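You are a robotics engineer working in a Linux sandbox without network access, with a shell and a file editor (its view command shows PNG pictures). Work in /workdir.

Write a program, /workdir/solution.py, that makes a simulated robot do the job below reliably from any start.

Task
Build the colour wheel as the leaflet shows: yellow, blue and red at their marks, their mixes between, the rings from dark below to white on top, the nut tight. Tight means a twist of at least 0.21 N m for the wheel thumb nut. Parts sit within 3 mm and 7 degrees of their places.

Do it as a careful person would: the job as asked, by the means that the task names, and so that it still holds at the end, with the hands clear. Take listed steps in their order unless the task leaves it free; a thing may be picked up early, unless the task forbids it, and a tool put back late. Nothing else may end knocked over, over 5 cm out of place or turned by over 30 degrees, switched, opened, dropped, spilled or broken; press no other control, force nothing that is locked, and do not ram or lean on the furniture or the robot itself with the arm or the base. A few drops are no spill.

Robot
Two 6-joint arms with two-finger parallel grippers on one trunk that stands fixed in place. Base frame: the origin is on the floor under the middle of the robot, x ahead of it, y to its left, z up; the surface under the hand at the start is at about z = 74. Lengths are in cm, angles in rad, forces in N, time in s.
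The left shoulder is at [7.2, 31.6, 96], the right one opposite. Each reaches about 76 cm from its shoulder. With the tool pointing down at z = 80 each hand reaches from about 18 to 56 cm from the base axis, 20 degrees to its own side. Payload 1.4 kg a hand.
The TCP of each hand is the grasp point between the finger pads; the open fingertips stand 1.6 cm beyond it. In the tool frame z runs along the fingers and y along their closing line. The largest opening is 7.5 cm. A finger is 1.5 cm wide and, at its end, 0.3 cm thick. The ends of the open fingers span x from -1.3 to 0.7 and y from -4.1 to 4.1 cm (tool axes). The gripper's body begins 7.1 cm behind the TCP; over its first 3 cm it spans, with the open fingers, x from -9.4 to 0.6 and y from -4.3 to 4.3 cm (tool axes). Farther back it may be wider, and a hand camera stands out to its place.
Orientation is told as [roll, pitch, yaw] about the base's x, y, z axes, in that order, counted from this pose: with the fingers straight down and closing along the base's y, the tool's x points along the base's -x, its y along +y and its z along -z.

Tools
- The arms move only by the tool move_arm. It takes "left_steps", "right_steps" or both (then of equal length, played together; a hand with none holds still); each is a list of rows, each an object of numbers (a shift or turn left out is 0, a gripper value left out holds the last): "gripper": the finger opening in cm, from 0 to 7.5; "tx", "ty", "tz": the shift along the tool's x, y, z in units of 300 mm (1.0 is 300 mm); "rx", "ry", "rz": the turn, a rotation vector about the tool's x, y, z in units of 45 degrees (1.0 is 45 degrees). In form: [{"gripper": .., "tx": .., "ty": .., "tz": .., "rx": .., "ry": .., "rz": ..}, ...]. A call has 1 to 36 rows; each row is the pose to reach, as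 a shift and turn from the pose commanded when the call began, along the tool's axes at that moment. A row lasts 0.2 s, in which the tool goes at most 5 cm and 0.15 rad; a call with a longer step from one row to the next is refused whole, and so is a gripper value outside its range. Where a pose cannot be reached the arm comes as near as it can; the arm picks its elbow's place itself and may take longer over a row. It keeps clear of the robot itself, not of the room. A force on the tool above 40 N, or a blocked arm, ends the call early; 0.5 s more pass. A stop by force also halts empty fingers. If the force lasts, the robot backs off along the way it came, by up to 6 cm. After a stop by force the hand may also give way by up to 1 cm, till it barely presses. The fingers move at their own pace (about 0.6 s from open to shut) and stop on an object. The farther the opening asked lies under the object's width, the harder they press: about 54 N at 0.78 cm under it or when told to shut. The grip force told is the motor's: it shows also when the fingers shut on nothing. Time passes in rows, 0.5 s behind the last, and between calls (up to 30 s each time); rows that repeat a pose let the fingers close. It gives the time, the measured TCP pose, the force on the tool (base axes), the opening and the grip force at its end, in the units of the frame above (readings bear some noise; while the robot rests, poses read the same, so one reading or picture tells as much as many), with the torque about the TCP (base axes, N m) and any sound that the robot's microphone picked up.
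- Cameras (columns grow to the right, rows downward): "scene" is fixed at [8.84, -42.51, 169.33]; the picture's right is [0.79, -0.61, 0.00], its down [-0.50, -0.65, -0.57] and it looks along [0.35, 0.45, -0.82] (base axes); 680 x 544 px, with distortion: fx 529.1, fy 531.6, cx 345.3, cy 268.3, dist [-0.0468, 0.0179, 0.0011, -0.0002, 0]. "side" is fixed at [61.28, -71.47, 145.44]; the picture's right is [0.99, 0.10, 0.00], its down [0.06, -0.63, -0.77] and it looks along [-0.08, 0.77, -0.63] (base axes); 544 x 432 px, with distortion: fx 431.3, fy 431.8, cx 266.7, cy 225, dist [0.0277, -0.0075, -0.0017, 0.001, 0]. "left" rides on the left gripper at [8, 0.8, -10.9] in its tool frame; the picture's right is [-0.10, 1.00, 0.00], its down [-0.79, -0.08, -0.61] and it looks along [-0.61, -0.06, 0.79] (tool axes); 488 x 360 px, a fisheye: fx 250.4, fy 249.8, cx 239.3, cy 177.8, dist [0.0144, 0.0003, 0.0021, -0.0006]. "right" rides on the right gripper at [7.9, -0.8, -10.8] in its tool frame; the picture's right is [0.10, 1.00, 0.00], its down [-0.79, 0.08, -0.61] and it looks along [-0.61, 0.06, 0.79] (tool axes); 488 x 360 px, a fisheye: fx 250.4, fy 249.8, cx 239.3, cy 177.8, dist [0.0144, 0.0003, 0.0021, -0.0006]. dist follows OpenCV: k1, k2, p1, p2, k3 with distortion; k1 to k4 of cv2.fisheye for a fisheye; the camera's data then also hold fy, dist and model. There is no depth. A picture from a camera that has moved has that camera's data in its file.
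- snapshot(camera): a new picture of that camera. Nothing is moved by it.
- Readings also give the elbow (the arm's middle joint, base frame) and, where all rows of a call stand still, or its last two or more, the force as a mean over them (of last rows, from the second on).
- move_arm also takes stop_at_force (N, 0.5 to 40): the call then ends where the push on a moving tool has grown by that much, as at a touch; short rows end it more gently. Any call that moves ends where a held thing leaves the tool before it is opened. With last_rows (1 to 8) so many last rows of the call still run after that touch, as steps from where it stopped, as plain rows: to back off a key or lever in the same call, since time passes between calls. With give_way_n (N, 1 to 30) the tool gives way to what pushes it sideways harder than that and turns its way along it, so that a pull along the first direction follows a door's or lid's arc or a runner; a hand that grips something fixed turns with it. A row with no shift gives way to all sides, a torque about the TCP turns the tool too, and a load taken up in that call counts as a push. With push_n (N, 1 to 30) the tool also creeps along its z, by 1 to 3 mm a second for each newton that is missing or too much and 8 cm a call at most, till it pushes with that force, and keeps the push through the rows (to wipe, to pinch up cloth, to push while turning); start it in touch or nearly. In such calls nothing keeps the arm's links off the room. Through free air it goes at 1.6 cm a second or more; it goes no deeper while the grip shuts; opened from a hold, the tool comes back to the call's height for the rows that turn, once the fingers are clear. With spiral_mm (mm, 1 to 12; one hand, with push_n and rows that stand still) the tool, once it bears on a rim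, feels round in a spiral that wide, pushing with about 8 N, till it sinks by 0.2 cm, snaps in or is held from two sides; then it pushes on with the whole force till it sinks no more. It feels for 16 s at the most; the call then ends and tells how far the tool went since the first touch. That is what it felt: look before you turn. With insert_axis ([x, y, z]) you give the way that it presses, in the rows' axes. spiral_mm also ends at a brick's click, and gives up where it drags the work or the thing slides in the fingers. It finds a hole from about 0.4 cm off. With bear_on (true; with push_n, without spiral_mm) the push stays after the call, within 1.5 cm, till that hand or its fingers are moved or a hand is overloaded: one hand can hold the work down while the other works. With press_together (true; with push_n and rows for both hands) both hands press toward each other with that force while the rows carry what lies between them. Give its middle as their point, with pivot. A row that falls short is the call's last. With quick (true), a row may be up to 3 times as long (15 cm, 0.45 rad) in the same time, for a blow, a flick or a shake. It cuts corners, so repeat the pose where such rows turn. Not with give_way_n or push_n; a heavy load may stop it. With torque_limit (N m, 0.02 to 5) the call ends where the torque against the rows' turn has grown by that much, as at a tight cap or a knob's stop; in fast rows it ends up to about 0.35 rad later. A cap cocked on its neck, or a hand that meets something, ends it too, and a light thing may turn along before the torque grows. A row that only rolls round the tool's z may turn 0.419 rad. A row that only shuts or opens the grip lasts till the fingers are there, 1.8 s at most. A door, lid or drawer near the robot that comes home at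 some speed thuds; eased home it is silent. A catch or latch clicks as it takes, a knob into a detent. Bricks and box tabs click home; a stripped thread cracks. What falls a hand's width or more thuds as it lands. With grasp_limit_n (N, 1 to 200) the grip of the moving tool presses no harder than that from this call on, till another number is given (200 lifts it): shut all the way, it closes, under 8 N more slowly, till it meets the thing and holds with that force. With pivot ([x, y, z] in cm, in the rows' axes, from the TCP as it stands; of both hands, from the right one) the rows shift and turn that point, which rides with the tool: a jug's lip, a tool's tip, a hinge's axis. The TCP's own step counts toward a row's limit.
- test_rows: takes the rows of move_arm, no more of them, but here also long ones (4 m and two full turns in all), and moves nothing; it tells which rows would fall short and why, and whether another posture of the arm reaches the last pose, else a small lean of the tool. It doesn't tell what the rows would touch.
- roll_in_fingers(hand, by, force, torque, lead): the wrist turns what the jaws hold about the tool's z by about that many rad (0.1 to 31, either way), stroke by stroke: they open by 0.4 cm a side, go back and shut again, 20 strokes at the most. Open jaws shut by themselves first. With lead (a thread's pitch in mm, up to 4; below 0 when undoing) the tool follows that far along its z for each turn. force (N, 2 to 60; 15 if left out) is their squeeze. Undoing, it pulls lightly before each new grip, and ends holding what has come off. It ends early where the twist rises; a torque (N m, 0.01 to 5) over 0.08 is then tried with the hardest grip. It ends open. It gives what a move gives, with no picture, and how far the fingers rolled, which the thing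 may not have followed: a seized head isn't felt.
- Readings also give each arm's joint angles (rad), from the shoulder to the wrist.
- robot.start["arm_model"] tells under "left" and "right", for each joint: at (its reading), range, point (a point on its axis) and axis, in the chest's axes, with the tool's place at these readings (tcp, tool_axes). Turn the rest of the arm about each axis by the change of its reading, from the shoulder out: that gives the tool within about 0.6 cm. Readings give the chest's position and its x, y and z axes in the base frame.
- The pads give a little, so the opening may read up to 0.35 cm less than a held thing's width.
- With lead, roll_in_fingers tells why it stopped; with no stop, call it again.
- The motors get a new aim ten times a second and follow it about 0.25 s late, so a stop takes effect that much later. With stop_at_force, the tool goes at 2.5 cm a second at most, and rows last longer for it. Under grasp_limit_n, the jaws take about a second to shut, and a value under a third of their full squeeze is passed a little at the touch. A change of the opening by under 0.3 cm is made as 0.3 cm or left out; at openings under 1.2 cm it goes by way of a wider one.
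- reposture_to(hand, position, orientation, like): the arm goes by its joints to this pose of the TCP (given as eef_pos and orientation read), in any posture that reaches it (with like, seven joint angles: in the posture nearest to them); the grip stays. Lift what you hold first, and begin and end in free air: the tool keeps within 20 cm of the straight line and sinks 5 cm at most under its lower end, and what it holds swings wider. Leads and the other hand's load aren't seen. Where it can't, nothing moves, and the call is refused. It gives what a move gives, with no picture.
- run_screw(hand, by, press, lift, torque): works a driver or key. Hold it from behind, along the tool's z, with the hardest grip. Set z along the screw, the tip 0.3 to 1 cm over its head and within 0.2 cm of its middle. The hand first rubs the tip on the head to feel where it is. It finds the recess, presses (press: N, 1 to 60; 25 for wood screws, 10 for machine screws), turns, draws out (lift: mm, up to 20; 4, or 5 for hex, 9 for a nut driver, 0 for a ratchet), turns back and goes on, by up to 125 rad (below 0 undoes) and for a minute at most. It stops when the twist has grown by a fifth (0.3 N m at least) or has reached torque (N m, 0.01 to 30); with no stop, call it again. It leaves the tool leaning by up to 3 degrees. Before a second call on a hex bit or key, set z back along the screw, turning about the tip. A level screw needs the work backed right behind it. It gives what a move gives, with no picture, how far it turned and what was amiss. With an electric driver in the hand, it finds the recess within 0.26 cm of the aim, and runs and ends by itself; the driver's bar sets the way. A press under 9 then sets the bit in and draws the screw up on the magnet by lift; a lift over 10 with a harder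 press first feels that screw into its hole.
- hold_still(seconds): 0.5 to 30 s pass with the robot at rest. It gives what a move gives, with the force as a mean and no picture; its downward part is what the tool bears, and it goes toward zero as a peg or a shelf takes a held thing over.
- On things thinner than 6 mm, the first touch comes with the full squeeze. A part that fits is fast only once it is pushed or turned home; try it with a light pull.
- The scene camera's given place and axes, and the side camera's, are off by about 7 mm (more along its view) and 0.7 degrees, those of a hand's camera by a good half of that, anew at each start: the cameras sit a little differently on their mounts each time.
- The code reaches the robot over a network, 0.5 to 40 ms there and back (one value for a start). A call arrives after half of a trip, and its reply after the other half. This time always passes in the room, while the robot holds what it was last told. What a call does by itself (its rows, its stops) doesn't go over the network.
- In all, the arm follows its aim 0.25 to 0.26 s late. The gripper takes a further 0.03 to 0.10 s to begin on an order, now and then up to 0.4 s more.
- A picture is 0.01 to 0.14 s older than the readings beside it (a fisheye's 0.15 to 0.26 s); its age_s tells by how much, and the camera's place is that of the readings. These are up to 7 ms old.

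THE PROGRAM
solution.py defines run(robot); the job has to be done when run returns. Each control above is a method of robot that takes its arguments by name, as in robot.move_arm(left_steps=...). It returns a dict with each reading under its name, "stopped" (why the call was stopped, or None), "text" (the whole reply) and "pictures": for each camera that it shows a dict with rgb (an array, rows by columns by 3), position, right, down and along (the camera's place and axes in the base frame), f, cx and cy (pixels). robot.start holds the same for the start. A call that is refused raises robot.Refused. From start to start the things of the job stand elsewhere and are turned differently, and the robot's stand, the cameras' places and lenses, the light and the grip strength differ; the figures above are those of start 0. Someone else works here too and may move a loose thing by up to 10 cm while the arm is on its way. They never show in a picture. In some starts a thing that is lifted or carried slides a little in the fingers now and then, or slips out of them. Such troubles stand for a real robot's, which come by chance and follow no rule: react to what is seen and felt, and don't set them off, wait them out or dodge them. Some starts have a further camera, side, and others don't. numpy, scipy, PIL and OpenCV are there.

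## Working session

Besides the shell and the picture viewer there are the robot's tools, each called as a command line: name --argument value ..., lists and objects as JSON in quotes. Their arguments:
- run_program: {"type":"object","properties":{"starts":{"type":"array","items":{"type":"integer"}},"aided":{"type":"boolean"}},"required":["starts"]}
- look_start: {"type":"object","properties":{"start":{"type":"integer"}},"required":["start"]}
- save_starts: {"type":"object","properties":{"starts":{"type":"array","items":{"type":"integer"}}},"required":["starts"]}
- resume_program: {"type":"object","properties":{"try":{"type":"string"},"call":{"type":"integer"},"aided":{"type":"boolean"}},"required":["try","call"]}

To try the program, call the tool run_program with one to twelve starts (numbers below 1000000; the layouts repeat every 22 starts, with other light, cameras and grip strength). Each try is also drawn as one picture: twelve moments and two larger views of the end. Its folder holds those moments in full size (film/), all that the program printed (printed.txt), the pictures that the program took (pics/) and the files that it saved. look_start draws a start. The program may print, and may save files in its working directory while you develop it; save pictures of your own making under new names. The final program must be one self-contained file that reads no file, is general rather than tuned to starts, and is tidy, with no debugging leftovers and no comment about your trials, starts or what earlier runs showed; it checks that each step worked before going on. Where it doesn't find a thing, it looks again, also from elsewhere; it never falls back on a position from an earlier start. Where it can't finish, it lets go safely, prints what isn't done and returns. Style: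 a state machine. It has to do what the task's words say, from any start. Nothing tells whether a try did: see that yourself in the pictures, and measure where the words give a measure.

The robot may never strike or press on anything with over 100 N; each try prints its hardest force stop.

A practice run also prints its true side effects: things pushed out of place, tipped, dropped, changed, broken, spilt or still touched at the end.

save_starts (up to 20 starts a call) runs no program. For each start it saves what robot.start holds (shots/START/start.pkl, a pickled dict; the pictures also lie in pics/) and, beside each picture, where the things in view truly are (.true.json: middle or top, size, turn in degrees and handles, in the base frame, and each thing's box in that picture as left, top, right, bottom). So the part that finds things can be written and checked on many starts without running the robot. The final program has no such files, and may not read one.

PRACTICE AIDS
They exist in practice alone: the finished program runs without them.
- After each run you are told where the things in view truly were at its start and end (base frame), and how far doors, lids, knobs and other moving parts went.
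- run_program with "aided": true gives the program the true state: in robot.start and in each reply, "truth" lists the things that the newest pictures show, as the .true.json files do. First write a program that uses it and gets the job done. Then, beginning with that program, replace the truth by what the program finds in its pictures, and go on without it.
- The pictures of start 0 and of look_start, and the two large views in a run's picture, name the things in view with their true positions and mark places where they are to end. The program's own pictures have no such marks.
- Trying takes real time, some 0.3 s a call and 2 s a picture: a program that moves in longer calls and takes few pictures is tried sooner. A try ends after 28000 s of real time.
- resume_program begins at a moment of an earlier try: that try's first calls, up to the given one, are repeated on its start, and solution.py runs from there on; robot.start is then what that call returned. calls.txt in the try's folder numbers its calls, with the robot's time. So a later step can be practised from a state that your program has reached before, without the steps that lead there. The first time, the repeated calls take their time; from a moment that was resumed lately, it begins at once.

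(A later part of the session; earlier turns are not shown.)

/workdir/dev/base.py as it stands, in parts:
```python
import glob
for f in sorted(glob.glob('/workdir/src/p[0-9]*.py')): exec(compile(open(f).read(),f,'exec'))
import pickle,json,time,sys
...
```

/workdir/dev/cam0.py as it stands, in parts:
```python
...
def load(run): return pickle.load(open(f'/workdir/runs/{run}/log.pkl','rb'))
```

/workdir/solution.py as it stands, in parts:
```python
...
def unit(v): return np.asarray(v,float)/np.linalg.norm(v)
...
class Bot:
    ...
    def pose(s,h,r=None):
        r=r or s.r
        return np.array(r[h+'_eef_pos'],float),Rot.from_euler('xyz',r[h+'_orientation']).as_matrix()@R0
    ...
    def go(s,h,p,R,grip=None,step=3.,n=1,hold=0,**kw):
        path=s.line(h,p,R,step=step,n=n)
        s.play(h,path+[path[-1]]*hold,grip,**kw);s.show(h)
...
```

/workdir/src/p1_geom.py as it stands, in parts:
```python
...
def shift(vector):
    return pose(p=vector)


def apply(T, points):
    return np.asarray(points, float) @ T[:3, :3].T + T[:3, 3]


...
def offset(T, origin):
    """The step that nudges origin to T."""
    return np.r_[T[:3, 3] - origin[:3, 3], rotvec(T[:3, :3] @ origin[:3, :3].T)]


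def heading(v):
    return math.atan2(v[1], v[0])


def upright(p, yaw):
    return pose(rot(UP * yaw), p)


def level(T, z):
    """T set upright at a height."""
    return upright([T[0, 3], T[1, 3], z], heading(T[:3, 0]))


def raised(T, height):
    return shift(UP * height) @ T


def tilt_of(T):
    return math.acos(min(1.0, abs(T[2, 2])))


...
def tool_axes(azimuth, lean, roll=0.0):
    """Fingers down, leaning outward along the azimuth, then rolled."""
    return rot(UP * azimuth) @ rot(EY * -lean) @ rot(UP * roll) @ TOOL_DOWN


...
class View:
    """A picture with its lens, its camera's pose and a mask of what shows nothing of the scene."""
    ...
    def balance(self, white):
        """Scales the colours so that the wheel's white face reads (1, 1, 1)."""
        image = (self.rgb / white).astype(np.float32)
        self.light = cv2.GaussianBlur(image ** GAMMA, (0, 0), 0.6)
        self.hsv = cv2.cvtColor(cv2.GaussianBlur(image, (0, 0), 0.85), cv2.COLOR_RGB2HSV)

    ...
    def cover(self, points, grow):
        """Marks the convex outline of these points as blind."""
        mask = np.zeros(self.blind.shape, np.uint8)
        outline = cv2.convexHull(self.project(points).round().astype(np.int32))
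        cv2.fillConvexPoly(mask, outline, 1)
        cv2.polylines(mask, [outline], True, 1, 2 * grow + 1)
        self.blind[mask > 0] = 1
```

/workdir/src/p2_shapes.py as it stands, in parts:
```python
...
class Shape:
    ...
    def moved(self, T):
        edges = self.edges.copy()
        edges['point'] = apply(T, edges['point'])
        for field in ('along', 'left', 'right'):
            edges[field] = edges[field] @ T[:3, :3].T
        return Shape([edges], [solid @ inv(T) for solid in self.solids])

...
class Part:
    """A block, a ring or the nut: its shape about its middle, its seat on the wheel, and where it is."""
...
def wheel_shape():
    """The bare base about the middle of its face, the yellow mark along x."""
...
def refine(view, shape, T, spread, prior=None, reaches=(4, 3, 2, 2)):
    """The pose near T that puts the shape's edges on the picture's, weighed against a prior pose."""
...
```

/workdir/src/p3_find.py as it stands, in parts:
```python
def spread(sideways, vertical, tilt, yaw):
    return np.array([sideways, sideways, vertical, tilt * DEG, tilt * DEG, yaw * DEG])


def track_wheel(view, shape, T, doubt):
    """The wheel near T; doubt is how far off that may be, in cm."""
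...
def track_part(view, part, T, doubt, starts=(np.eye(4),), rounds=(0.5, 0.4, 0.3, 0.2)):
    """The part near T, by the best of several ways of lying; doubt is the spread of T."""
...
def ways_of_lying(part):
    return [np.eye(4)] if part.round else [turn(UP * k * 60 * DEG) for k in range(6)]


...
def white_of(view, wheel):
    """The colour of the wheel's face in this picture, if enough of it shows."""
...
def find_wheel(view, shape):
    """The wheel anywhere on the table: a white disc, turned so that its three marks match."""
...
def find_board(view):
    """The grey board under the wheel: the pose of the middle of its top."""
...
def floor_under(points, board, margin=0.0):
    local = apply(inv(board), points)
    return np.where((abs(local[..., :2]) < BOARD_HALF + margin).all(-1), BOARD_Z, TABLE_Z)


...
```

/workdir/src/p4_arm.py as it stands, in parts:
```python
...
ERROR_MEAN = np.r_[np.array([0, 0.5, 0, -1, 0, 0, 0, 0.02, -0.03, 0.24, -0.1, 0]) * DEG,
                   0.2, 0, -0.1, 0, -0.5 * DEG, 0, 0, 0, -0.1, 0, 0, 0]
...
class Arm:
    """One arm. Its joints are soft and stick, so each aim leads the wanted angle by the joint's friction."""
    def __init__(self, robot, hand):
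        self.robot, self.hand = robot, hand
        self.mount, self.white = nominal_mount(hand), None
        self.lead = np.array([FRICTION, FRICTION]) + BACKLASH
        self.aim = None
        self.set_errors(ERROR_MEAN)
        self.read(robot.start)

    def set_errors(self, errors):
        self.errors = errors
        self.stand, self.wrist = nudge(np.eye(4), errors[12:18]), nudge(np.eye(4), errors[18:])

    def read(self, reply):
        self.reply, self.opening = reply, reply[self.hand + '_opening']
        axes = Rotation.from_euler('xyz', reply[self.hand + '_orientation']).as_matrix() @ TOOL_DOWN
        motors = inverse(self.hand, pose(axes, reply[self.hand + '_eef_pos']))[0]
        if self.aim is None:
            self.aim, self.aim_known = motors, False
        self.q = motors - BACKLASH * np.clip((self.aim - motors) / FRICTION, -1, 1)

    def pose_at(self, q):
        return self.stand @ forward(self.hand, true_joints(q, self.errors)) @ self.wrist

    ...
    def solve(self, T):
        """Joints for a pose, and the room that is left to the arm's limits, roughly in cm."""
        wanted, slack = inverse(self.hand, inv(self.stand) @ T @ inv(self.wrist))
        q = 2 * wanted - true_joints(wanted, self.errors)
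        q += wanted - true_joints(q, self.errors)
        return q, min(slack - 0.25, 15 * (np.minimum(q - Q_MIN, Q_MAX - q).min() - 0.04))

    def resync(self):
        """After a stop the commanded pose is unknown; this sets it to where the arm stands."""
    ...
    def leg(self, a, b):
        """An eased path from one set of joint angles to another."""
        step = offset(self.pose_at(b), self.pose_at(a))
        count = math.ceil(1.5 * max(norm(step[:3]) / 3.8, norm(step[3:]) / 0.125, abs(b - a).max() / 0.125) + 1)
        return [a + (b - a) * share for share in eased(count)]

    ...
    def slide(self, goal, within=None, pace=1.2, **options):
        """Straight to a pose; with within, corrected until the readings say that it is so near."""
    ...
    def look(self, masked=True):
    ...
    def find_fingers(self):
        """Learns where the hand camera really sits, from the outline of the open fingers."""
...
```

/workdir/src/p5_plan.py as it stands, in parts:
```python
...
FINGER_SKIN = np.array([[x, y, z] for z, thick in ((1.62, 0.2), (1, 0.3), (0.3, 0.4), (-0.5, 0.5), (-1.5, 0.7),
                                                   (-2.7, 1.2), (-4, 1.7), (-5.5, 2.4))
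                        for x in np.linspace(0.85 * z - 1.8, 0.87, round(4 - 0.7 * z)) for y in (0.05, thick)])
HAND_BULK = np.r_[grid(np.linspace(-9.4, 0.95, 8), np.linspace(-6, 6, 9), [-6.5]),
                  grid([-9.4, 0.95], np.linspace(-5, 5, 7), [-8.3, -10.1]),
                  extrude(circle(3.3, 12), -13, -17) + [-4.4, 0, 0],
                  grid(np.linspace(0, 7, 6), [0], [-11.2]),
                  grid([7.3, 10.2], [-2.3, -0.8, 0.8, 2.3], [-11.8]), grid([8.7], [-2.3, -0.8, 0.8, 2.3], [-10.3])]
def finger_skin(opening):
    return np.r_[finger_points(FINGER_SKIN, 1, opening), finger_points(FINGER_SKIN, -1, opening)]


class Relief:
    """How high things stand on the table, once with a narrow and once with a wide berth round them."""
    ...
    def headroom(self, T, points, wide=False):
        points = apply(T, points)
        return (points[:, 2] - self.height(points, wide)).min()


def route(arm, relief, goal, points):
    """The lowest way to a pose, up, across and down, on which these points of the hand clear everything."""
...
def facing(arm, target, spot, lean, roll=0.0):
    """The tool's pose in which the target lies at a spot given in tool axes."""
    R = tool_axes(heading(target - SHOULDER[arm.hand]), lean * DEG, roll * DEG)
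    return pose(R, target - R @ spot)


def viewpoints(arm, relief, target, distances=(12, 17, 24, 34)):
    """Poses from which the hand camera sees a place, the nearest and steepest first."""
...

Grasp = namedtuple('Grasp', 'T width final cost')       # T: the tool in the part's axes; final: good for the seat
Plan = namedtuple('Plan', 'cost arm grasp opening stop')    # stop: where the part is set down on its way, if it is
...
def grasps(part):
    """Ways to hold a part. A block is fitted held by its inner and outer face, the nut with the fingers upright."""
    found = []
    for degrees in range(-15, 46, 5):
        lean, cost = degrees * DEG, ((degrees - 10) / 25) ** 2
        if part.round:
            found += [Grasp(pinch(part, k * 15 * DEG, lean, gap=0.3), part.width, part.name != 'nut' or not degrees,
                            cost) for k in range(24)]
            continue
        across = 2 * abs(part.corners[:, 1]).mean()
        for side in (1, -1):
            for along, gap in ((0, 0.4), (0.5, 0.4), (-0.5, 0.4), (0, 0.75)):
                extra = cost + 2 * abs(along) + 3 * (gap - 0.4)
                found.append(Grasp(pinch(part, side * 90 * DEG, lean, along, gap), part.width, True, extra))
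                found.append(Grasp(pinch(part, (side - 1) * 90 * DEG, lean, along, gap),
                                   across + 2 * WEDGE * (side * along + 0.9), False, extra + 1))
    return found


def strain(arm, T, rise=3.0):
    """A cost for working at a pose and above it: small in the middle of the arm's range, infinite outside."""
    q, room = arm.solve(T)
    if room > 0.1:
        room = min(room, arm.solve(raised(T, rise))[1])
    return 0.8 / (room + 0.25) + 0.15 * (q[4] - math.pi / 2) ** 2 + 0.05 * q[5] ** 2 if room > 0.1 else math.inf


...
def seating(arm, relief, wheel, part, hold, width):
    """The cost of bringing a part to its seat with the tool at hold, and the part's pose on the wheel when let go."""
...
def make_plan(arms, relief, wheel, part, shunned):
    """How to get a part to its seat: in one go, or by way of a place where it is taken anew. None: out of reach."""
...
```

```bash
cd /workdir; python - <<'E'
s=open('src/p5_plan.py').read()
s=s.replace("for degrees in range(-15, 46, 5):","for degrees in range(-15, 56, 5):")
s=s.replace("lean, cost = degrees * DEG, ((degrees - 10) / 25) ** 2","lean, cost = degrees * DEG, ((degrees - 10) / 25) ** 2 + 0.6 * max(0, degrees - 40)")
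s=s.replace('''Grasp = namedtuple''','''def sighting_poses(arm, relief, target, count):
    """Widely differing poses from which the hand camera sees the wheel, in the order of a short tour."""
    found = []
    for _ in range(600):
        aside, lean, roll, *spot = RANDOM.uniform([-1.3, 0, -1.7, -3, -6, 13], [1.3, 0.8, 1.7, 8, 6, 21])
        R = tool_axes(heading(target - SHOULDER[arm.hand]) + aside, lean, roll - aside)
        T = pose(R, target - R @ spot)
        q, room = arm.solve(T)
        if room > 1.5 and relief.headroom(T, np.r_[finger_skin(7.5), HAND_BULK], wide=True) > 3.5:
            found.append((q * [3, 2, 1, 1, 1, 0.5], T))
    chosen, tour = found[:1], []
    while len(chosen) < min(count, len(found)):
        chosen.append(max(found, key=lambda entry: min(norm(entry[0] - q) for q, _ in chosen)))
    while chosen:
        last = tour[-1] if tour else facing(arm, target, [0, 0, 0], 20)
        tour.append(chosen.pop(np.argmin([norm((T - last)[:3, :3]) for _, T in chosen]))[1])
    return tour


Grasp = namedtuple''')
s+='''

def plan_drag(arm, relief, part):
    """Closed fingertips on a part's near end, in the part's axes, and the way to draw it nearer; or None."""
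    middle, shoulder = part.T[:3, 3], SHOULDER[arm.hand]
    bearing = heading(middle - shoulder)
    inward = unit(part.T[:3, :3].T @ (shoulder - middle) * [1, 1, 0])
    spot = apply(part.T, inward * 1.0 + UP * part.height / 2)
    outline = apply(part.T, part.body.edges['point'])
    ways = []
    for aside in np.linspace(-60, 60, 9) * DEG:
        for length in range(2, 11):
            way = rot(UP * (bearing + aside)) @ EX * -length
            if relief.height(outline + way, wide=length > 2).max() > BOARD_Z + 0.1:
                break
            ways.append((length * math.cos(aside) - abs(aside), way))
    points = np.r_[finger_skin(0)[FINGER_SKIN[:, 2].tolist() * 2 < np.float64(0)], HAND_BULK]
    for _, way in sorted(ways, key=lambda entry: -entry[0])[:20]:
        found = []
        for lean in range(30, 71, 5):
            for roll in (0, 90, -90, 105, -105):
                R = tool_axes(bearing, lean * DEG, roll * DEG)
                T = pose(R, spot - R @ [0.22 if roll else 0.87, 0, 1.62])
                if min(relief.headroom(shift(way * share) @ T, points, wide=True) for share in (0, 0.5, 1)) > 0.5:
                    found.append((3 * strain(arm, T) + strain(arm, shift(way) @ T) + lean / 20, T))
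        cost, T = min(found, key=lambda entry: entry[0], default=(math.inf, None))
        if cost < math.inf:
            return inv(part.T) @ T, way
    return None
'''
s=s.replace("points = np.r_[finger_skin(0)[FINGER_SKIN[:, 2].tolist() * 2 < np.float64(0)], HAND_BULK]","points = np.r_[finger_skin(0), HAND_BULK]")
open('src/p5_plan.py','w').write(s)
E
cat > src/p6_job.py <<'E'


# ---------------------------------------------------------------------------- the job

WORK_X = 45.0           # how near the wheel has to stand for both arms to reach all of it
NUT_PITCH = 0.1


class Job:
    """The state machine: each state is a method that returns the next state."""

    def __init__(self, robot):
        self.robot = robot
        self.arms = [Arm(robot, hand) for hand in SIDE]
        self.parts = [Part(name) for name in LEAFLET_ORDER]
        self.bare_wheel = wheel_shape()
        self.wheel = self.home = self.board = self.scene = None
        self.arm = self.part = self.plan = self.hold = None
        self.shunned, self.drags = [], 0

    def run(self, state):
        while state is not None:
            try:
                state = state()
            except Interrupted:
                state = self.recover

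    # What is known, and how to get about in it.

    def relief(self, without=None):
        return Relief(self.board, self.wheel,
                      [part for part in self.parts if part is not without and (part.fitted or part.T is not None)])

    def built(self):
        return sum((part.body.moved(part.seat) for part in self.parts if part.fitted), self.bare_wheel)

    def park(self):
        if self.arm is not None:
            self.travel(self.arm, self.arm.rest, 7.5)
            self.arm = None

    def travel(self, arm, goal, opening=None):
        """Moves one arm, and what it holds, through free air; the other arm makes room first."""
        if arm is not self.arm:
            self.park()
        self.arm = arm
        points = np.r_[finger_skin(arm.opening), finger_skin(opening or 0), HAND_BULK]
        if self.hold is not None:
            points = np.r_[points, apply(inv(self.hold), self.part.body.edges['point'])]
        arm.follow(route(arm, self.relief(None if self.hold is None else self.part), goal, points), opening)

    def sight_wheel(self, view, doubt):
        """The wheel's pose as this picture has it, or None."""
        fit = track_wheel(view, self.built(), self.wheel, doubt)
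        if fit.support < 0.4:
            return None
        self.wheel = level(fit.T, DISC_Z)
        return fit.T

    def sight_part(self, view, part, doubt, starts=(np.eye(4),)):
        """Updates where a loose part lies; False if the picture doesn't show it there."""
        fit = track_part(view, part, part.T, doubt, starts)
        if fit.support < 0.55:
            return False
        part.T = fit.T
        floor = floor_under(apply(fit.T, part.corners), self.board)
        if tilt_of(fit.T) < 8 * DEG and abs(fit.T[2, 3] - part.height / 2 - floor.max()) < 0.5:
            part.T = level(fit.T, fit.T[2, 3])
        return True

    def sight_held(self, view):
        """Updates how the part sits in the fingers; False if the picture doesn't show it there."""
        camera, view.T = view.T, self.arm.mount
        for doubt in ([0.2, 0.08, 0.2, 1 * DEG, 4 * DEG, 1 * DEG], [0.7, 0.15, 0.7, 4 * DEG, 15 * DEG, 4 * DEG]):
            fit = track_part(view, self.part, inv(self.hold), np.array(doubt), rounds=(0.3, 0.2, 0.15))
            if fit.support > 0.65:
                break
        view.cover(apply(fit.T, self.part.corners), 4)
        view.T = camera
        if fit.support > 0.45:
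            self.hold = inv(fit.T)
        return fit.support > 0.45

    def let_go(self, spare, rise):
        """Eases off, opens the fingers by spare and lifts the hand."""
        arm = self.arm
        arm.follow([arm.q])
        self.part.T, self.hold = arm.T @ inv(self.hold), None
        arm.grip(arm.opening + spare)
        arm.slide(raised(arm.T, rise))

    # States.

    def begin(self):
        """Takes both arms out of the fixed camera's way."""
        for arm in self.arms:
            arm.resync()
            arm.follow(arm.leg(arm.q, arm.solve(arm.rest)[0]), 7.5)
        return self.survey

    def survey(self):
        """Finds the wheel, the board and the loose parts in the fixed camera's picture."""
        self.park()
        view = View(self.robot.snapshot(camera='scene')['pictures']['scene'])
        if self.scene is None:
            fit = find_wheel(view, self.bare_wheel)
            white = white_of(view, fit.T)
            view.balance(white)
            fit = refine(view, self.bare_wheel, fit.T, spread(1, 1, 0.8, 5), level(fit.T, DISC_Z))
            self.wheel = level(fit.T, DISC_Z)
            view.T = self.wheel @ inv(fit.T) @ view.T
            self.board, self.scene = find_board(view).T, (view.T, white)
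        view.T = self.scene[0]
        view.balance(self.scene[1])
        loose = [part for part in self.parts if not part.fitted]
        found = find_parts(view, loose, self.board, self.wheel)
        for part in loose:
            if part.name in found and (part.T is None or norm((found[part.name][1] - part.T)[:3, 3]) > 1.5):
                part.T = found[part.name][1]
        return self.calibrate if self.home is None else self.choose

    def calibrate(self):
        """Learns each arm's errors from pictures of the wheel."""
        for arm in self.arms:
            sightings, mounted = [], False
            for goal in sighting_poses(arm, self.relief(), self.wheel[:3, 3], 11):
                self.travel(arm, goal)
                mounted = mounted or arm.find_fingers()
                view = arm.look()
                fit = track_wheel(view, self.bare_wheel, self.wheel, 1.2 if len(sightings) < 3 else 0.5)
                if fit.support > 0.45 and mounted:
                    arm.white = white_of(view, fit.T) if arm.white is None else arm.white
                    sightings.append((arm.q, self.wheel @ inv(fit.T) @ arm.T))
                    arm.calibrate(sightings)
        self.home = self.wheel
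        return self.draw_wheel

    def move_wheel(self, place, width, height):
        """Grips the post, or the rings on it, and slides the wheel to a place."""
        way, middle = (place - self.wheel[:3, 3]) * [1, 1, 0], self.wheel[:3, 3] + UP * height
        arm = min(self.arms, key=lambda arm: norm(middle - SHOULDER[arm.hand]))
        grip = facing(arm, middle, [-0.3, 0, 0.4], 40)
        self.travel(arm, raised(grip, 6), 7.5)
        seen = self.sight_wheel(arm.look(), 0.5)
        if seen is None:
            return False
        grip = facing(arm, apply(seen, UP * height), [-0.3, 0, 0.4], 40)
        arm.slide(grip, within=0.15)
        arm.grip(0)
        goal, force = shift(way) @ grip, unit(way) * 5
        for _ in range(5 if abs(arm.opening - width) < 0.5 else 0):
            arm.slide(goal, pace=0.8, force=force)
            miss = offset(goal, arm.T)[:3] * [1, 1, 0]
            if norm(miss) < 0.6:
                break
            force = force + 1.8 * miss
        arm.follow([arm.q] * 3)
        self.wheel = shift(offset(arm.T, grip)[:3] * [1, 1, 0]) @ self.wheel
        arm.grip(7.5)
        arm.slide(raised(arm.T, 8))
        return self.sight_wheel(arm.look(), 1.0) is not None

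    def draw_wheel(self):
        """Slides the wheel near enough for all of its pegs to be in reach."""
        self.move_wheel(np.array([WORK_X, self.wheel[1, 3], 0]), 0.95, 4.0)
        return self.choose

    def choose(self):
        """Takes up the leaflet's next step."""
        part = next((part for part in self.parts if not part.fitted), None)
        if part is not self.part:
            self.part, self.shunned, self.drags = part, [], 0
        return self.return_wheel if part is None else self.survey if part.T is None else self.inspect

    def inspect(self):
        """Looks at the part and its neighbours from close by."""
        part, relief = self.part, self.relief()
        place = part.T[:3, 3]
        arm = min(self.arms, key=lambda arm: norm(place - SHOULDER[arm.hand]) - 5 * (arm is self.arm))
        self.travel(arm, next(viewpoints(arm, relief, place)), 7.5)
        view = arm.look()
        for other in self.parts:
            if not other.fitted and other.T is not None and other is not part and norm(other.T[:3, 3] - place) < 10:
                self.sight_part(view, other, spread(0.7, 0.5, 10, 20), ways_of_lying(other))
        if not self.sight_part(view, part, spread(0.8, 0.5, 10, 22), ways_of_lying(part)):
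            part.T = None
            return self.survey
        return self.decide

    def decide(self):
        """Plans the part's way to its seat; one that lies too far off is first drawn nearer."""
        self.plan = make_plan(self.arms, self.relief(self.part), self.wheel, self.part, self.shunned)
        if (self.plan is None or self.plan.grasp.cost > 5) and self.drags < 4:
            return self.drag
        return self.pick if self.plan else self.finish

    def drag(self):
        """Draws the part toward the robot under the closed fingertips."""
        part = self.part
        self.drags += 1
        arm = min(self.arms, key=lambda arm: norm(part.T[:3, 3] - SHOULDER[arm.hand]))
        stroke = plan_drag(arm, self.relief(part), part)
        if stroke is None:
            return self.decide
        touch, way = stroke
        self.travel(arm, raised(part.T @ touch, 3), 0)
        before = part.T
        if not self.sight_part(arm.look(), part, spread(0.5, 0.4, 5, 8)):
            return self.inspect
        touch = shift((part.T - before)[:3, 3]) @ before @ touch
        arm.slide(raised(touch, 0.3), within=0.15)
        arm.slide(touch, force=-4 * UP)
        arm.slide(shift(way) @ touch, pace=0.6, force=-4 * UP + unit(way) * 2)
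        part.T = shift(offset(arm.T, touch)[:3] * [1, 1, 0]) @ part.T
        arm.slide(raised(arm.T, 4))
        return self.inspect

    def pick(self):
        """Comes down on the part, correcting by sight, and lifts it."""
        part, (_, arm, grasp, opening, stop) = self.part, self.plan
        self.travel(arm, raised(part.T @ grasp.T, 3), opening)
        if not self.sight_part(arm.look(), part, spread(0.4, 0.4, 4, 5)):
            return self.inspect
        arm.slide(raised(part.T @ grasp.T, 1.8), within=0.12)
        arm.slide(part.T @ grasp.T, within=0.08)
        arm.grip(0)
        self.hold = inv(part.T) @ arm.T
        if abs(arm.opening - grasp.width + 0.15) > (0.45 if grasp.final else 0.8):
            self.shunned.append(arm.T)
            self.let_go(1.5, 4)
            return self.inspect
        arm.slide(raised(arm.T, 3))
        if not self.sight_held(arm.look()):
            self.hold = grasp.T
        if stop is not None:
            return self.set_down
        return self.fit_nut if part.name == 'nut' else self.fit_ring if part.round else self.fit_block

    def set_down(self):
        """Puts the part down where it can be taken anew."""
        arm, stop = self.arm, self.plan.stop
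        self.travel(arm, raised(stop, 2.5) @ self.hold)
        self.sight_held(arm.look())
        arm.slide(raised(stop, 0.4) @ self.hold, within=0.1)
        arm.slide(raised(stop, -0.3) @ self.hold, pace=0.4)
        self.let_go(1.5, 3)
        self.part.T = level(self.part.T, stop[2, 3])
        return self.inspect

    def sight_seat(self, seat):
        """Looks at the held part and the wheel together; gives the seat's pose, or None."""
        view = self.arm.look()
        held = self.sight_held(view)
        wheel = self.sight_wheel(view, 0.3)
        return wheel @ seat if held and wheel is not None else None

    def fit_block(self):
        """Lines the block's slot up over its peg and lowers it."""
        arm, part = self.arm, self.part
        self.travel(arm, self.wheel @ part.seat @ shift([0.2, 0, 3]) @ self.hold)
        for attempt in range(4):
            for height in (2.2, 1.6, 1.5, 1.5):
                seat = self.sight_seat(part.seat)
                if seat is None:
                    return self.finish
                miss = offset(inv(seat) @ arm.T @ inv(self.hold), np.eye(4))
                if norm(miss[:2]) < 0.06 and norm(miss[3:]) < 1.5 * DEG and miss[2] < 1.9:
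                    break
                arm.slide(seat @ shift(UP * height) @ self.hold, within=0.04, pace=0.5)
            arm.slide(seat @ shift(UP * -0.2) @ self.hold, pace=0.3)
            arm.slide(seat @ shift(UP * -0.2) @ self.hold, force=-3 * UP)
            if apply(inv(seat), (arm.T @ inv(self.hold))[:3, 3])[2] < 0.4:
                self.let_go(0.7, 3.5)
                return self.check
            arm.slide(seat @ shift(UP * 2.2) @ self.hold)
        return self.finish

    def check(self):
        """Makes sure by sight that the part sits in its place."""
        part = self.part
        view = self.arm.look()
        wheel = self.sight_wheel(view, 0.3)
        if wheel is not None and self.sight_part(view, part, spread(0.3, 0.5, 4, 4)):
            miss = offset(inv(wheel) @ part.T, part.seat)
            part.fitted = norm(miss[:3]) < 0.3
        return self.choose

    def fit_ring(self):
        """Lines the ring up over the post, and lets it down as far as the hand can go."""
        arm, part = self.arm, self.part
        release = seating(arm, self.relief(part), self.wheel, part, self.hold, part.width)[1]
        top = level(release, POST_HEIGHT + part.height / 2)
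        self.travel(arm, self.wheel @ raised(top, 1.8) @ self.hold)
        for attempt in range(4):
            for height in (0.9, 0.3, 0.25, 0.25):
                seat = self.sight_seat(top)
                if seat is None:
                    return self.finish
                miss = apply(inv(seat), (arm.T @ inv(self.hold))[:3, 3])
                if norm(miss[:2]) < 0.06 and miss[2] < 0.6:
                    break
                arm.slide(seat @ shift(UP * height) @ self.hold, within=0.04, pace=0.5)
            arm.slide(seat @ shift(UP * -1.2) @ self.hold, pace=0.3)
            if apply(inv(seat), (arm.T @ inv(self.hold))[:3, 3])[2] < -0.7:
                arm.slide(seat @ inv(top) @ release @ self.hold, pace=0.5)
                self.let_go(1.5, 3)
                part.T = self.wheel @ part.seat
                return self.check
            arm.slide(seat @ shift(UP * 0.9) @ self.hold)
        return self.finish

    def fit_nut(self):
        return self.finish

    def return_wheel(self):
        return self.finish

    def recover(self):
        return self.finish

    def finish(self):
        missing = [part.name for part in self.parts if not part.fitted]
        if missing:
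            print('Not done:', ', '.join(missing))
        return None


def run(robot):
    job = Job(robot)
    job.run(job.begin)
E
python - <<'E'
s=open('/workdir/src/p4_arm.py').read()
s=s.replace('''        self.aim = None
        self.set_errors(ERROR_MEAN)''','''        self.rest = pose(tool_axes(SIDE[hand] * 50 * DEG, 0), [22, SIDE[hand] * 50, 100])
        self.aim = None
        self.set_errors(ERROR_MEAN)''')
open('/workdir/src/p4_arm.py','w').write(s)
E
cat > dev/shim.py <<'E'


# ======== development shim ========
import pickle, time, traceback, os
np.set_printoptions(precision=2, suppress=True, linewidth=200)
_LOG = open('log.txt', 'w'); _REC = []; _N = dict(calls=0, pics=0, t=0.0); _U = np.array([1, 1, 1, DEG, DEG, DEG]); _CMD = []; _STATES = {}
def log(*a): print(*a, file=_LOG, flush=True)
class _Robot:
    def __init__(s, r): s.r = r; s.start = r.start; s.Refused = r.Refused
    def __getattr__(s, name):
        f = getattr(s.r, name)
        def g(**k):
            try: rep = f(**k)
            except s.Refused as e:
                log('  REFUSED', name, e); raise
            _N['calls'] += 1
            if name == 'snapshot':
                _N['pics'] += 1; p = dict(rep['pictures'][k['camera']]); _N['last'] = len(_PICS); _PICS.append((_N['calls'], k['camera'], p))
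            else:
                _N['t'] = rep.get('t', _N['t'])
                extra = [l for l in rep['text'].split('\n') if l.strip() and not any(l.startswith(p) for p in ('t:', 'left_', 'right_', 'chest'))]
                if rep['stopped'] or extra: log('  REPLY', name, rep['stopped'], extra)
            return rep
        return g
_PICS = []
def _wrapfit(name):
    f = globals()[name]
    def g(view, what, T, *a, **k):
        fit = f(view, what, T, *a, **k)
        nm = what.name if name == 'track_part' else 'wheel'
        _REC.append(dict(i=len(_REC), pic=_N['last'], cam=view.T.copy(), name=nm, prior=T, T=fit.T, sup=fit.support, blind=np.packbits(view.blind > 0),
                         fitted=[p.name for p in _JOB.parts if p.fitted], args=a, kw=k, white=getattr(_JOB.arm, 'white', None)))
        log(f'   #{len(_REC)-1} {nm} {fit.support:.2f}/{fit.count}', offset(fit.T, T) / _U)
        return fit
    globals()[name] = g
_wrapfit('track_part'); _wrapfit('track_wheel')
_fp = find_parts
def find_parts(*a):
    global track_part
    keep = track_part; track_part = _tp
    try: r = _fp(*a)
    finally: track_part = keep
    log('   found', {k: (round(float(s), 2), T[:2, 3].round().tolist()) for k, (s, T) in r.items()})
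    return r
_tp = track_part.__closure__[[c.cell_contents for c in track_part.__closure__].index(next(c.cell_contents for c in track_part.__closure__ if callable(c.cell_contents)))].cell_contents
_follow = Arm.follow
def follow(s, path, *a, **k):
    q0, aim0, lead0 = s.q, s.aim, s.lead.copy()
    try: _follow(s, path, *a, **k)
    finally:
        _CMD.append(dict(hand=s.hand, q0=q0, aim0=aim0, path=np.array(path), aim=s.aim, q=s.q, lead=lead0, force=k.get('force'), call=_N['calls'], reply={k: v for k, v in s.reply.items() if k not in ('pictures', 'text')}))
        log(f"  c{_N['calls']} {s.hand[0]} n{len(path)} at", s.T[:3, 3], 'miss', offset(s.T, s.pose_at(path[-1])) / _U, *(['F', np.array(k['force'])] if k.get('force') is not None else []), f'op{s.opening:.2f}')
Arm.follow = follow
_grip = Arm.grip
def grip(s, *a, **k):
    _grip(s, *a, **k); log(f"  c{_N['calls']} grip", a, f'op{s.opening:.2f}', s.reply[s.hand + '_finger_force'])
Arm.grip = grip
def _save():
    for c, cam, p in _PICS:
        if not isinstance(p['rgb'], bytes): p['rgb'] = cv2.imencode('.png', np.asarray(p['rgb']), [cv2.IMWRITE_PNG_COMPRESSION, 1])[1].tobytes()
    pickle.dump(dict(rec=_REC, pics=_PICS, cmd=_CMD, states=_STATES), open('rec.pkl', 'wb'))
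def _freeze(job):
    d = {k: v for k, v in job.__dict__.items() if k not in ('robot', 'arms', 'parts', 'bare_wheel', 'arm', 'part', 'plan')}
    d['_arms'] = [{k: v for k, v in a.__dict__.items() if k not in ('robot', 'reply')} for a in job.arms]
    d['_parts'] = [{k: v for k, v in p.__dict__.items() if k not in ('body', 'shape', 'seat', 'corners', 'colour', 'width', 'height')} for p in job.parts]
    d['_arm'] = job.arm and job.arm.hand; d['_part'] = job.part and job.part.name
    d['_plan'] = job.plan and (job.plan.cost, job.plan.arm.hand, tuple(job.plan.grasp)) + tuple(job.plan[3:])
    return pickle.dumps(d)
def _thaw(job, blob):
    d = pickle.loads(blob); arms = {a.hand: a for a in job.arms}
    for a, x in zip(job.arms, d.pop('_arms')): a.__dict__.update(x)
    for p, x in zip(job.parts, d.pop('_parts')): p.__dict__.update(x)
    job.arm = arms.get(d.pop('_arm')); job.part = {p.name: p for p in job.parts}.get(d.pop('_part')); pl = d.pop('_plan')
    job.plan = pl and Plan(pl[0], arms[pl[1]], Grasp(*pl[2]), *pl[3:]); job.__dict__.update(d)
def _wrapstate(name):
    f = getattr(Job, name)
    def g(s):
        _STATES.setdefault(_N['calls'], (name, _freeze(s)))
        extra = ''
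        if name == 'pick': extra = f'{s.plan.arm.hand} cost{s.plan.cost:.1f} lean{math.asin(-s.plan.grasp.T[2,0])/DEG:.0f} final{s.plan.grasp.final} op{s.plan.opening:.1f} stop{None if s.plan.stop is None else s.plan.stop[:2,3]} at{s.part.T[:3,3]} tilt{tilt_of(s.part.T)/DEG:.0f}'
        log(f"S {name} {s.part and s.part.name} c{_N['calls']} t{_N['t']:.0f}", extra)
        _N['states'] = _N.get('states', 0) + 1
        if _N['states'] > DEV.get('max_states', 400) or (name == 'inspect' and s.part.name == DEV.get('until')): raise KeyboardInterrupt
        return f(s)
    g.__name__ = name
    setattr(Job, name, g)
DEV = {}
#CONFIG#
for _n in 'begin survey calibrate draw_wheel choose inspect decide drag pick set_down fit_block fit_ring fit_nut tighten check return_wheel recover finish search find_wheel review lose'.split():
    if hasattr(Job, _n): _wrapstate(_n)
def run(robot):
    global _JOB
    _JOB = job = Job(_Robot(robot)); state = job.begin
    if 'resume' in DEV:
        run_, call = DEV['resume']; name, blob = pickle.load(open(f'/workdir/runs/{run_}/rec.pkl', 'rb'))['states'][call]
        _thaw(job, blob); _N['calls'] = call; state = getattr(job, DEV.get('state', name))
    if 'setup' in DEV: DEV['setup'](job)
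    try: job.run(state)
    except KeyboardInterrupt: log('CUT')
    except Exception: log(traceback.format_exc()); print(traceback.format_exc()[-600:])
    finally: log('END', _N); _save()
E
cat > mk.sh <<'E'
#!/bin/bash
# mk.sh [config file]: builds solution.py with the dev shim
cd /workdir; python - "$@" <<'P'
import sys,glob
s=''.join(open(f).read() for f in sorted(glob.glob('src/p[0-9]*.py')))
if sys.argv[1:]!=['final']: s+=open('dev/shim.py').read().replace('#CONFIG#',open(sys.argv[1]).read() if sys.argv[1:] else '')
compile(s,'s','exec');open('solution.py','w').write(s)
P
E
chmod +x mk.sh; echo "DEV.update(until='orange',max_states=40)" > dev/c1.py; ./mk.sh dev/c1.py
cat > dev/t17.py <<'E'
exec(open('base.py').read())
L=pickle.load(open('lay.pkl','rb'))
class R: start=pickle.load(open('/workdir/shots/0/start.pkl','rb'))
arms=[Arm(R,h) for h in SIDE]
for n in range(20):
    W,B,D=L[n];B=upright([W[0,3]+1.5,W[1,3],BOARD_Z],0);P=[Part(k) for k in LEAFLET_ORDER];out=[]
    for p in P:p.T=D[p.name]
    if n<3: print([len(sighting_poses(a,Relief(B,W,P),W[:3,3],11)) for a in arms],[a.solve(a.rest) for a in arms][0])
    W=W.copy();W[0,3]=45
    for p in P:
        arm=min(arms,key=lambda a:norm(SHOULDER[a.hand]-p.T[:3,3]));d=norm((p.T[:3,3]-SHOULDER[arm.hand])[:2])
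        vp=next(viewpoints(arm,Relief(B,W,P),p.T[:3,3]),None)
        if vp is None: out.append('noview '+p.name)
        if d>63:
            r=plan_drag(arm,Relief(B,W,[o for o in P if o is not p]),p)
            out.append(f'{p.name[:3]}{d:.0f}:'+('NONE' if r is None else f'{r[1][:2].round()} L{tilt_of(p.T@r[0])/DEG:.0f} r{arm.solve(p.T@r[0])[0][5]/DEG:.0f} m{arm.solve(p.T@r[0])[1]:.1f}'))
        p.fitted=True
    print(n,*out)
E
cd dev; python t17.py
```

```text
[11, 11] (array([ 0.87,  0.12,  1.62,  1.42,  1.56, -0.  ]), np.float64(1.163085349426232))
0 ver69:[-7. -7.] L50 r87 m3.2 mag69:[-8. -6.] L45 r87 m3.1
[11, 11] (array([ 0.87,  0.12,  1.62,  1.42,  1.56, -0.  ]), np.float64(1.163085349426232))
1 mag65:[-10.   2.] L40 r86 m4.9
[11, 11] (array([ 0.87,  0.12,  1.62,  1.42,  1.56, -0.  ]), np.float64(1.163085349426232))
2 ora67:[-10.   1.] L40 r86 m3.2 vio64:[-10.   2.] L35 r86 m4.0 mag65:[-10.  -3.] L35 r86 m3.4
3 ora64:[-10.   2.] L35 r-86 m3.8 vio68:[-9. -4.] L45 r87 m3.8 ver67:[-10.   1.] L45 r-86 m4.3
4 mag64:[-10.   1.] L35 r86 m4.2
5 vio67:[-8. -6.] L45 r86 m4.2 ver65:[-10.   1.] L40 r86 m4.8 mag64:[-9. -4.] L35 r86 m3.7
6 ora68:[-7. -7.] L45 r87 m3.0 vio68:[-5. -1.] L45 r-87 m3.3 ver67:[-10.  -1.] L45 r-87 m4.6
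7 ora66:[-6.  8.] L40 r-86 m3.9 vio67:[-8. -6.] L40 r86 m3.4
8 ora64:[-10.   0.] L35 r86 m3.7 vio67:[-10.   1.] L45 r87 m4.6 mag64:[-10.  -2.] L35 r-86 m4.2
9 ver67:[-10.  -2.] L40 r-86 m3.4 mag65:[-10.  -2.] L40 r-86 m4.7
10 ora64:[-10.   1.] L35 r86 m3.7 ver65:[-10.   0.] L40 r-86 m4.7
11 vio66:[-10.   1.] L40 r86 m4.3 mag65:[-10.  -2.] L35 r-86 m3.5
12 vio65:[-7. -7.] L40 r86 m4.6 ver70:[-10.  -2.] L50 r-87 m2.8
13 vio66:[-10.  -2.] L40 r-86 m4.4 ver70:[-9.  3.] L50 r-87 m3.4 mag64:[-10.  -1.] L35 r-86 m4.1
14 ora64:[-4. -9.] L35 r86 m3.8 vio65:[-10.   0.] L40 r86 m4.8
15 ver65:[-9.  4.] L40 r-86 m5.0
16 ora64:[-6.  8.] L35 r-86 m4.3 vio64:[-9.  5.] L35 r-86 m4.0 ver65:[-9. -5.] L40 r86 m4.8
17 vio68:[-7.  7.] L50 r-87 m4.4 ver67:[-10.  -1.] L45 r-87 m4.7 mag66:[-10.  -1.] L40 r-86 m3.9
18 vio66:[-9. -4.] L40 r86 m3.9 mag64:[-10.  -1.] L35 r-86 m3.7
19 ver64:[-6.  8.] L35 r-86 m4.3
```

run_program --starts '[1]'

```text
start 1: the program ran to its end; ended at 379 s after 232 calls; force stops 0; side effects: none; picture: runs/007_start1/film.png
truly, at the start (base frame, cm): wheel base middle [54.0, 1.0, 80.8], turned -90.0 degrees; yellow colour block middle [53.5, 29.6, 76.1], turned -130.0 degrees; lime colour block middle [45.1, -30.2, 76.1], turned 57.0 degrees; green colour block middle [38.3, 18.7, 75.8], turned 171.0 degrees; teal colour block middle [52.9, -19.0, 76.1], turned -99.0 degrees; blue colour block middle [48.6, 43.6, 76.1], turned 93.0 degrees; indigo colour block middle [39.6, -44.8, 74.9], turned 72.0 degrees; violet colour block middle [66.6, 21.7, 76.1], turned -47.0 degrees; magenta colour block middle [69.7, -42.9, 75.9], turned -124.0 degrees; red colour block middle [38.7, -17.2, 75.8], turned -164.0 degrees; vermilion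 colour block middle [67.5, 32.5, 76.1], turned -86.0 degrees; orange colour block middle [60.7, -25.9, 76.1], turned -94.0 degrees; amber colour block middle [36.9, 30.0, 75.5], turned -47.0 degrees; black tone ring middle [62.0, -19.0, 76.0], turned -90.0 degrees; umber tone ring middle [53.0, 21.0, 76.0], turned -90.0 degrees; ochre tone ring middle [51.9, -45.3, 74.8], turned 55.0 degrees
truly, at the end (base frame, cm): wheel base middle [47.8, 1.2, 80.8], turned -81.0 degrees; yellow colour block middle [56.5, 2.6, 77.9], turned -81.0 degrees; lime colour block middle [44.9, -30.3, 76.1], turned 57.0 degrees; green colour block middle [38.0, 18.6, 75.8], turned 172.0 degrees; teal colour block middle [52.7, -19.0, 76.1], turned -99.0 degrees; blue colour block middle [44.6, -7.1, 77.9], turned 159.0 degrees; indigo colour block middle [39.6, -44.8, 74.9], turned 72.0 degrees; violet colour block middle [66.3, 21.7, 76.1], turned -47.0 degrees; magenta colour block middle [69.5, -43.0, 75.8], turned -123.0 degrees; red colour block middle [42.2, 8.0, 77.9], turned 38.0 degrees; vermilion colour block middle [67.2, 32.4, 76.1], turned -86.0 degrees; orange colour block middle [60.4, -26.0, 76.1], turned -94.0 degrees; amber colour block middle [36.6, 30.0, 75.5], turned -48.0 degrees; black tone ring middle [61.7, -19.0, 76.0], turned -90.0 degrees; umber tone ring middle [52.7, 21.0, 76.0], turned -90.0 degrees; ochre tone ring middle [51.9, -45.3, 74.8], turned 55.0 degrees
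```

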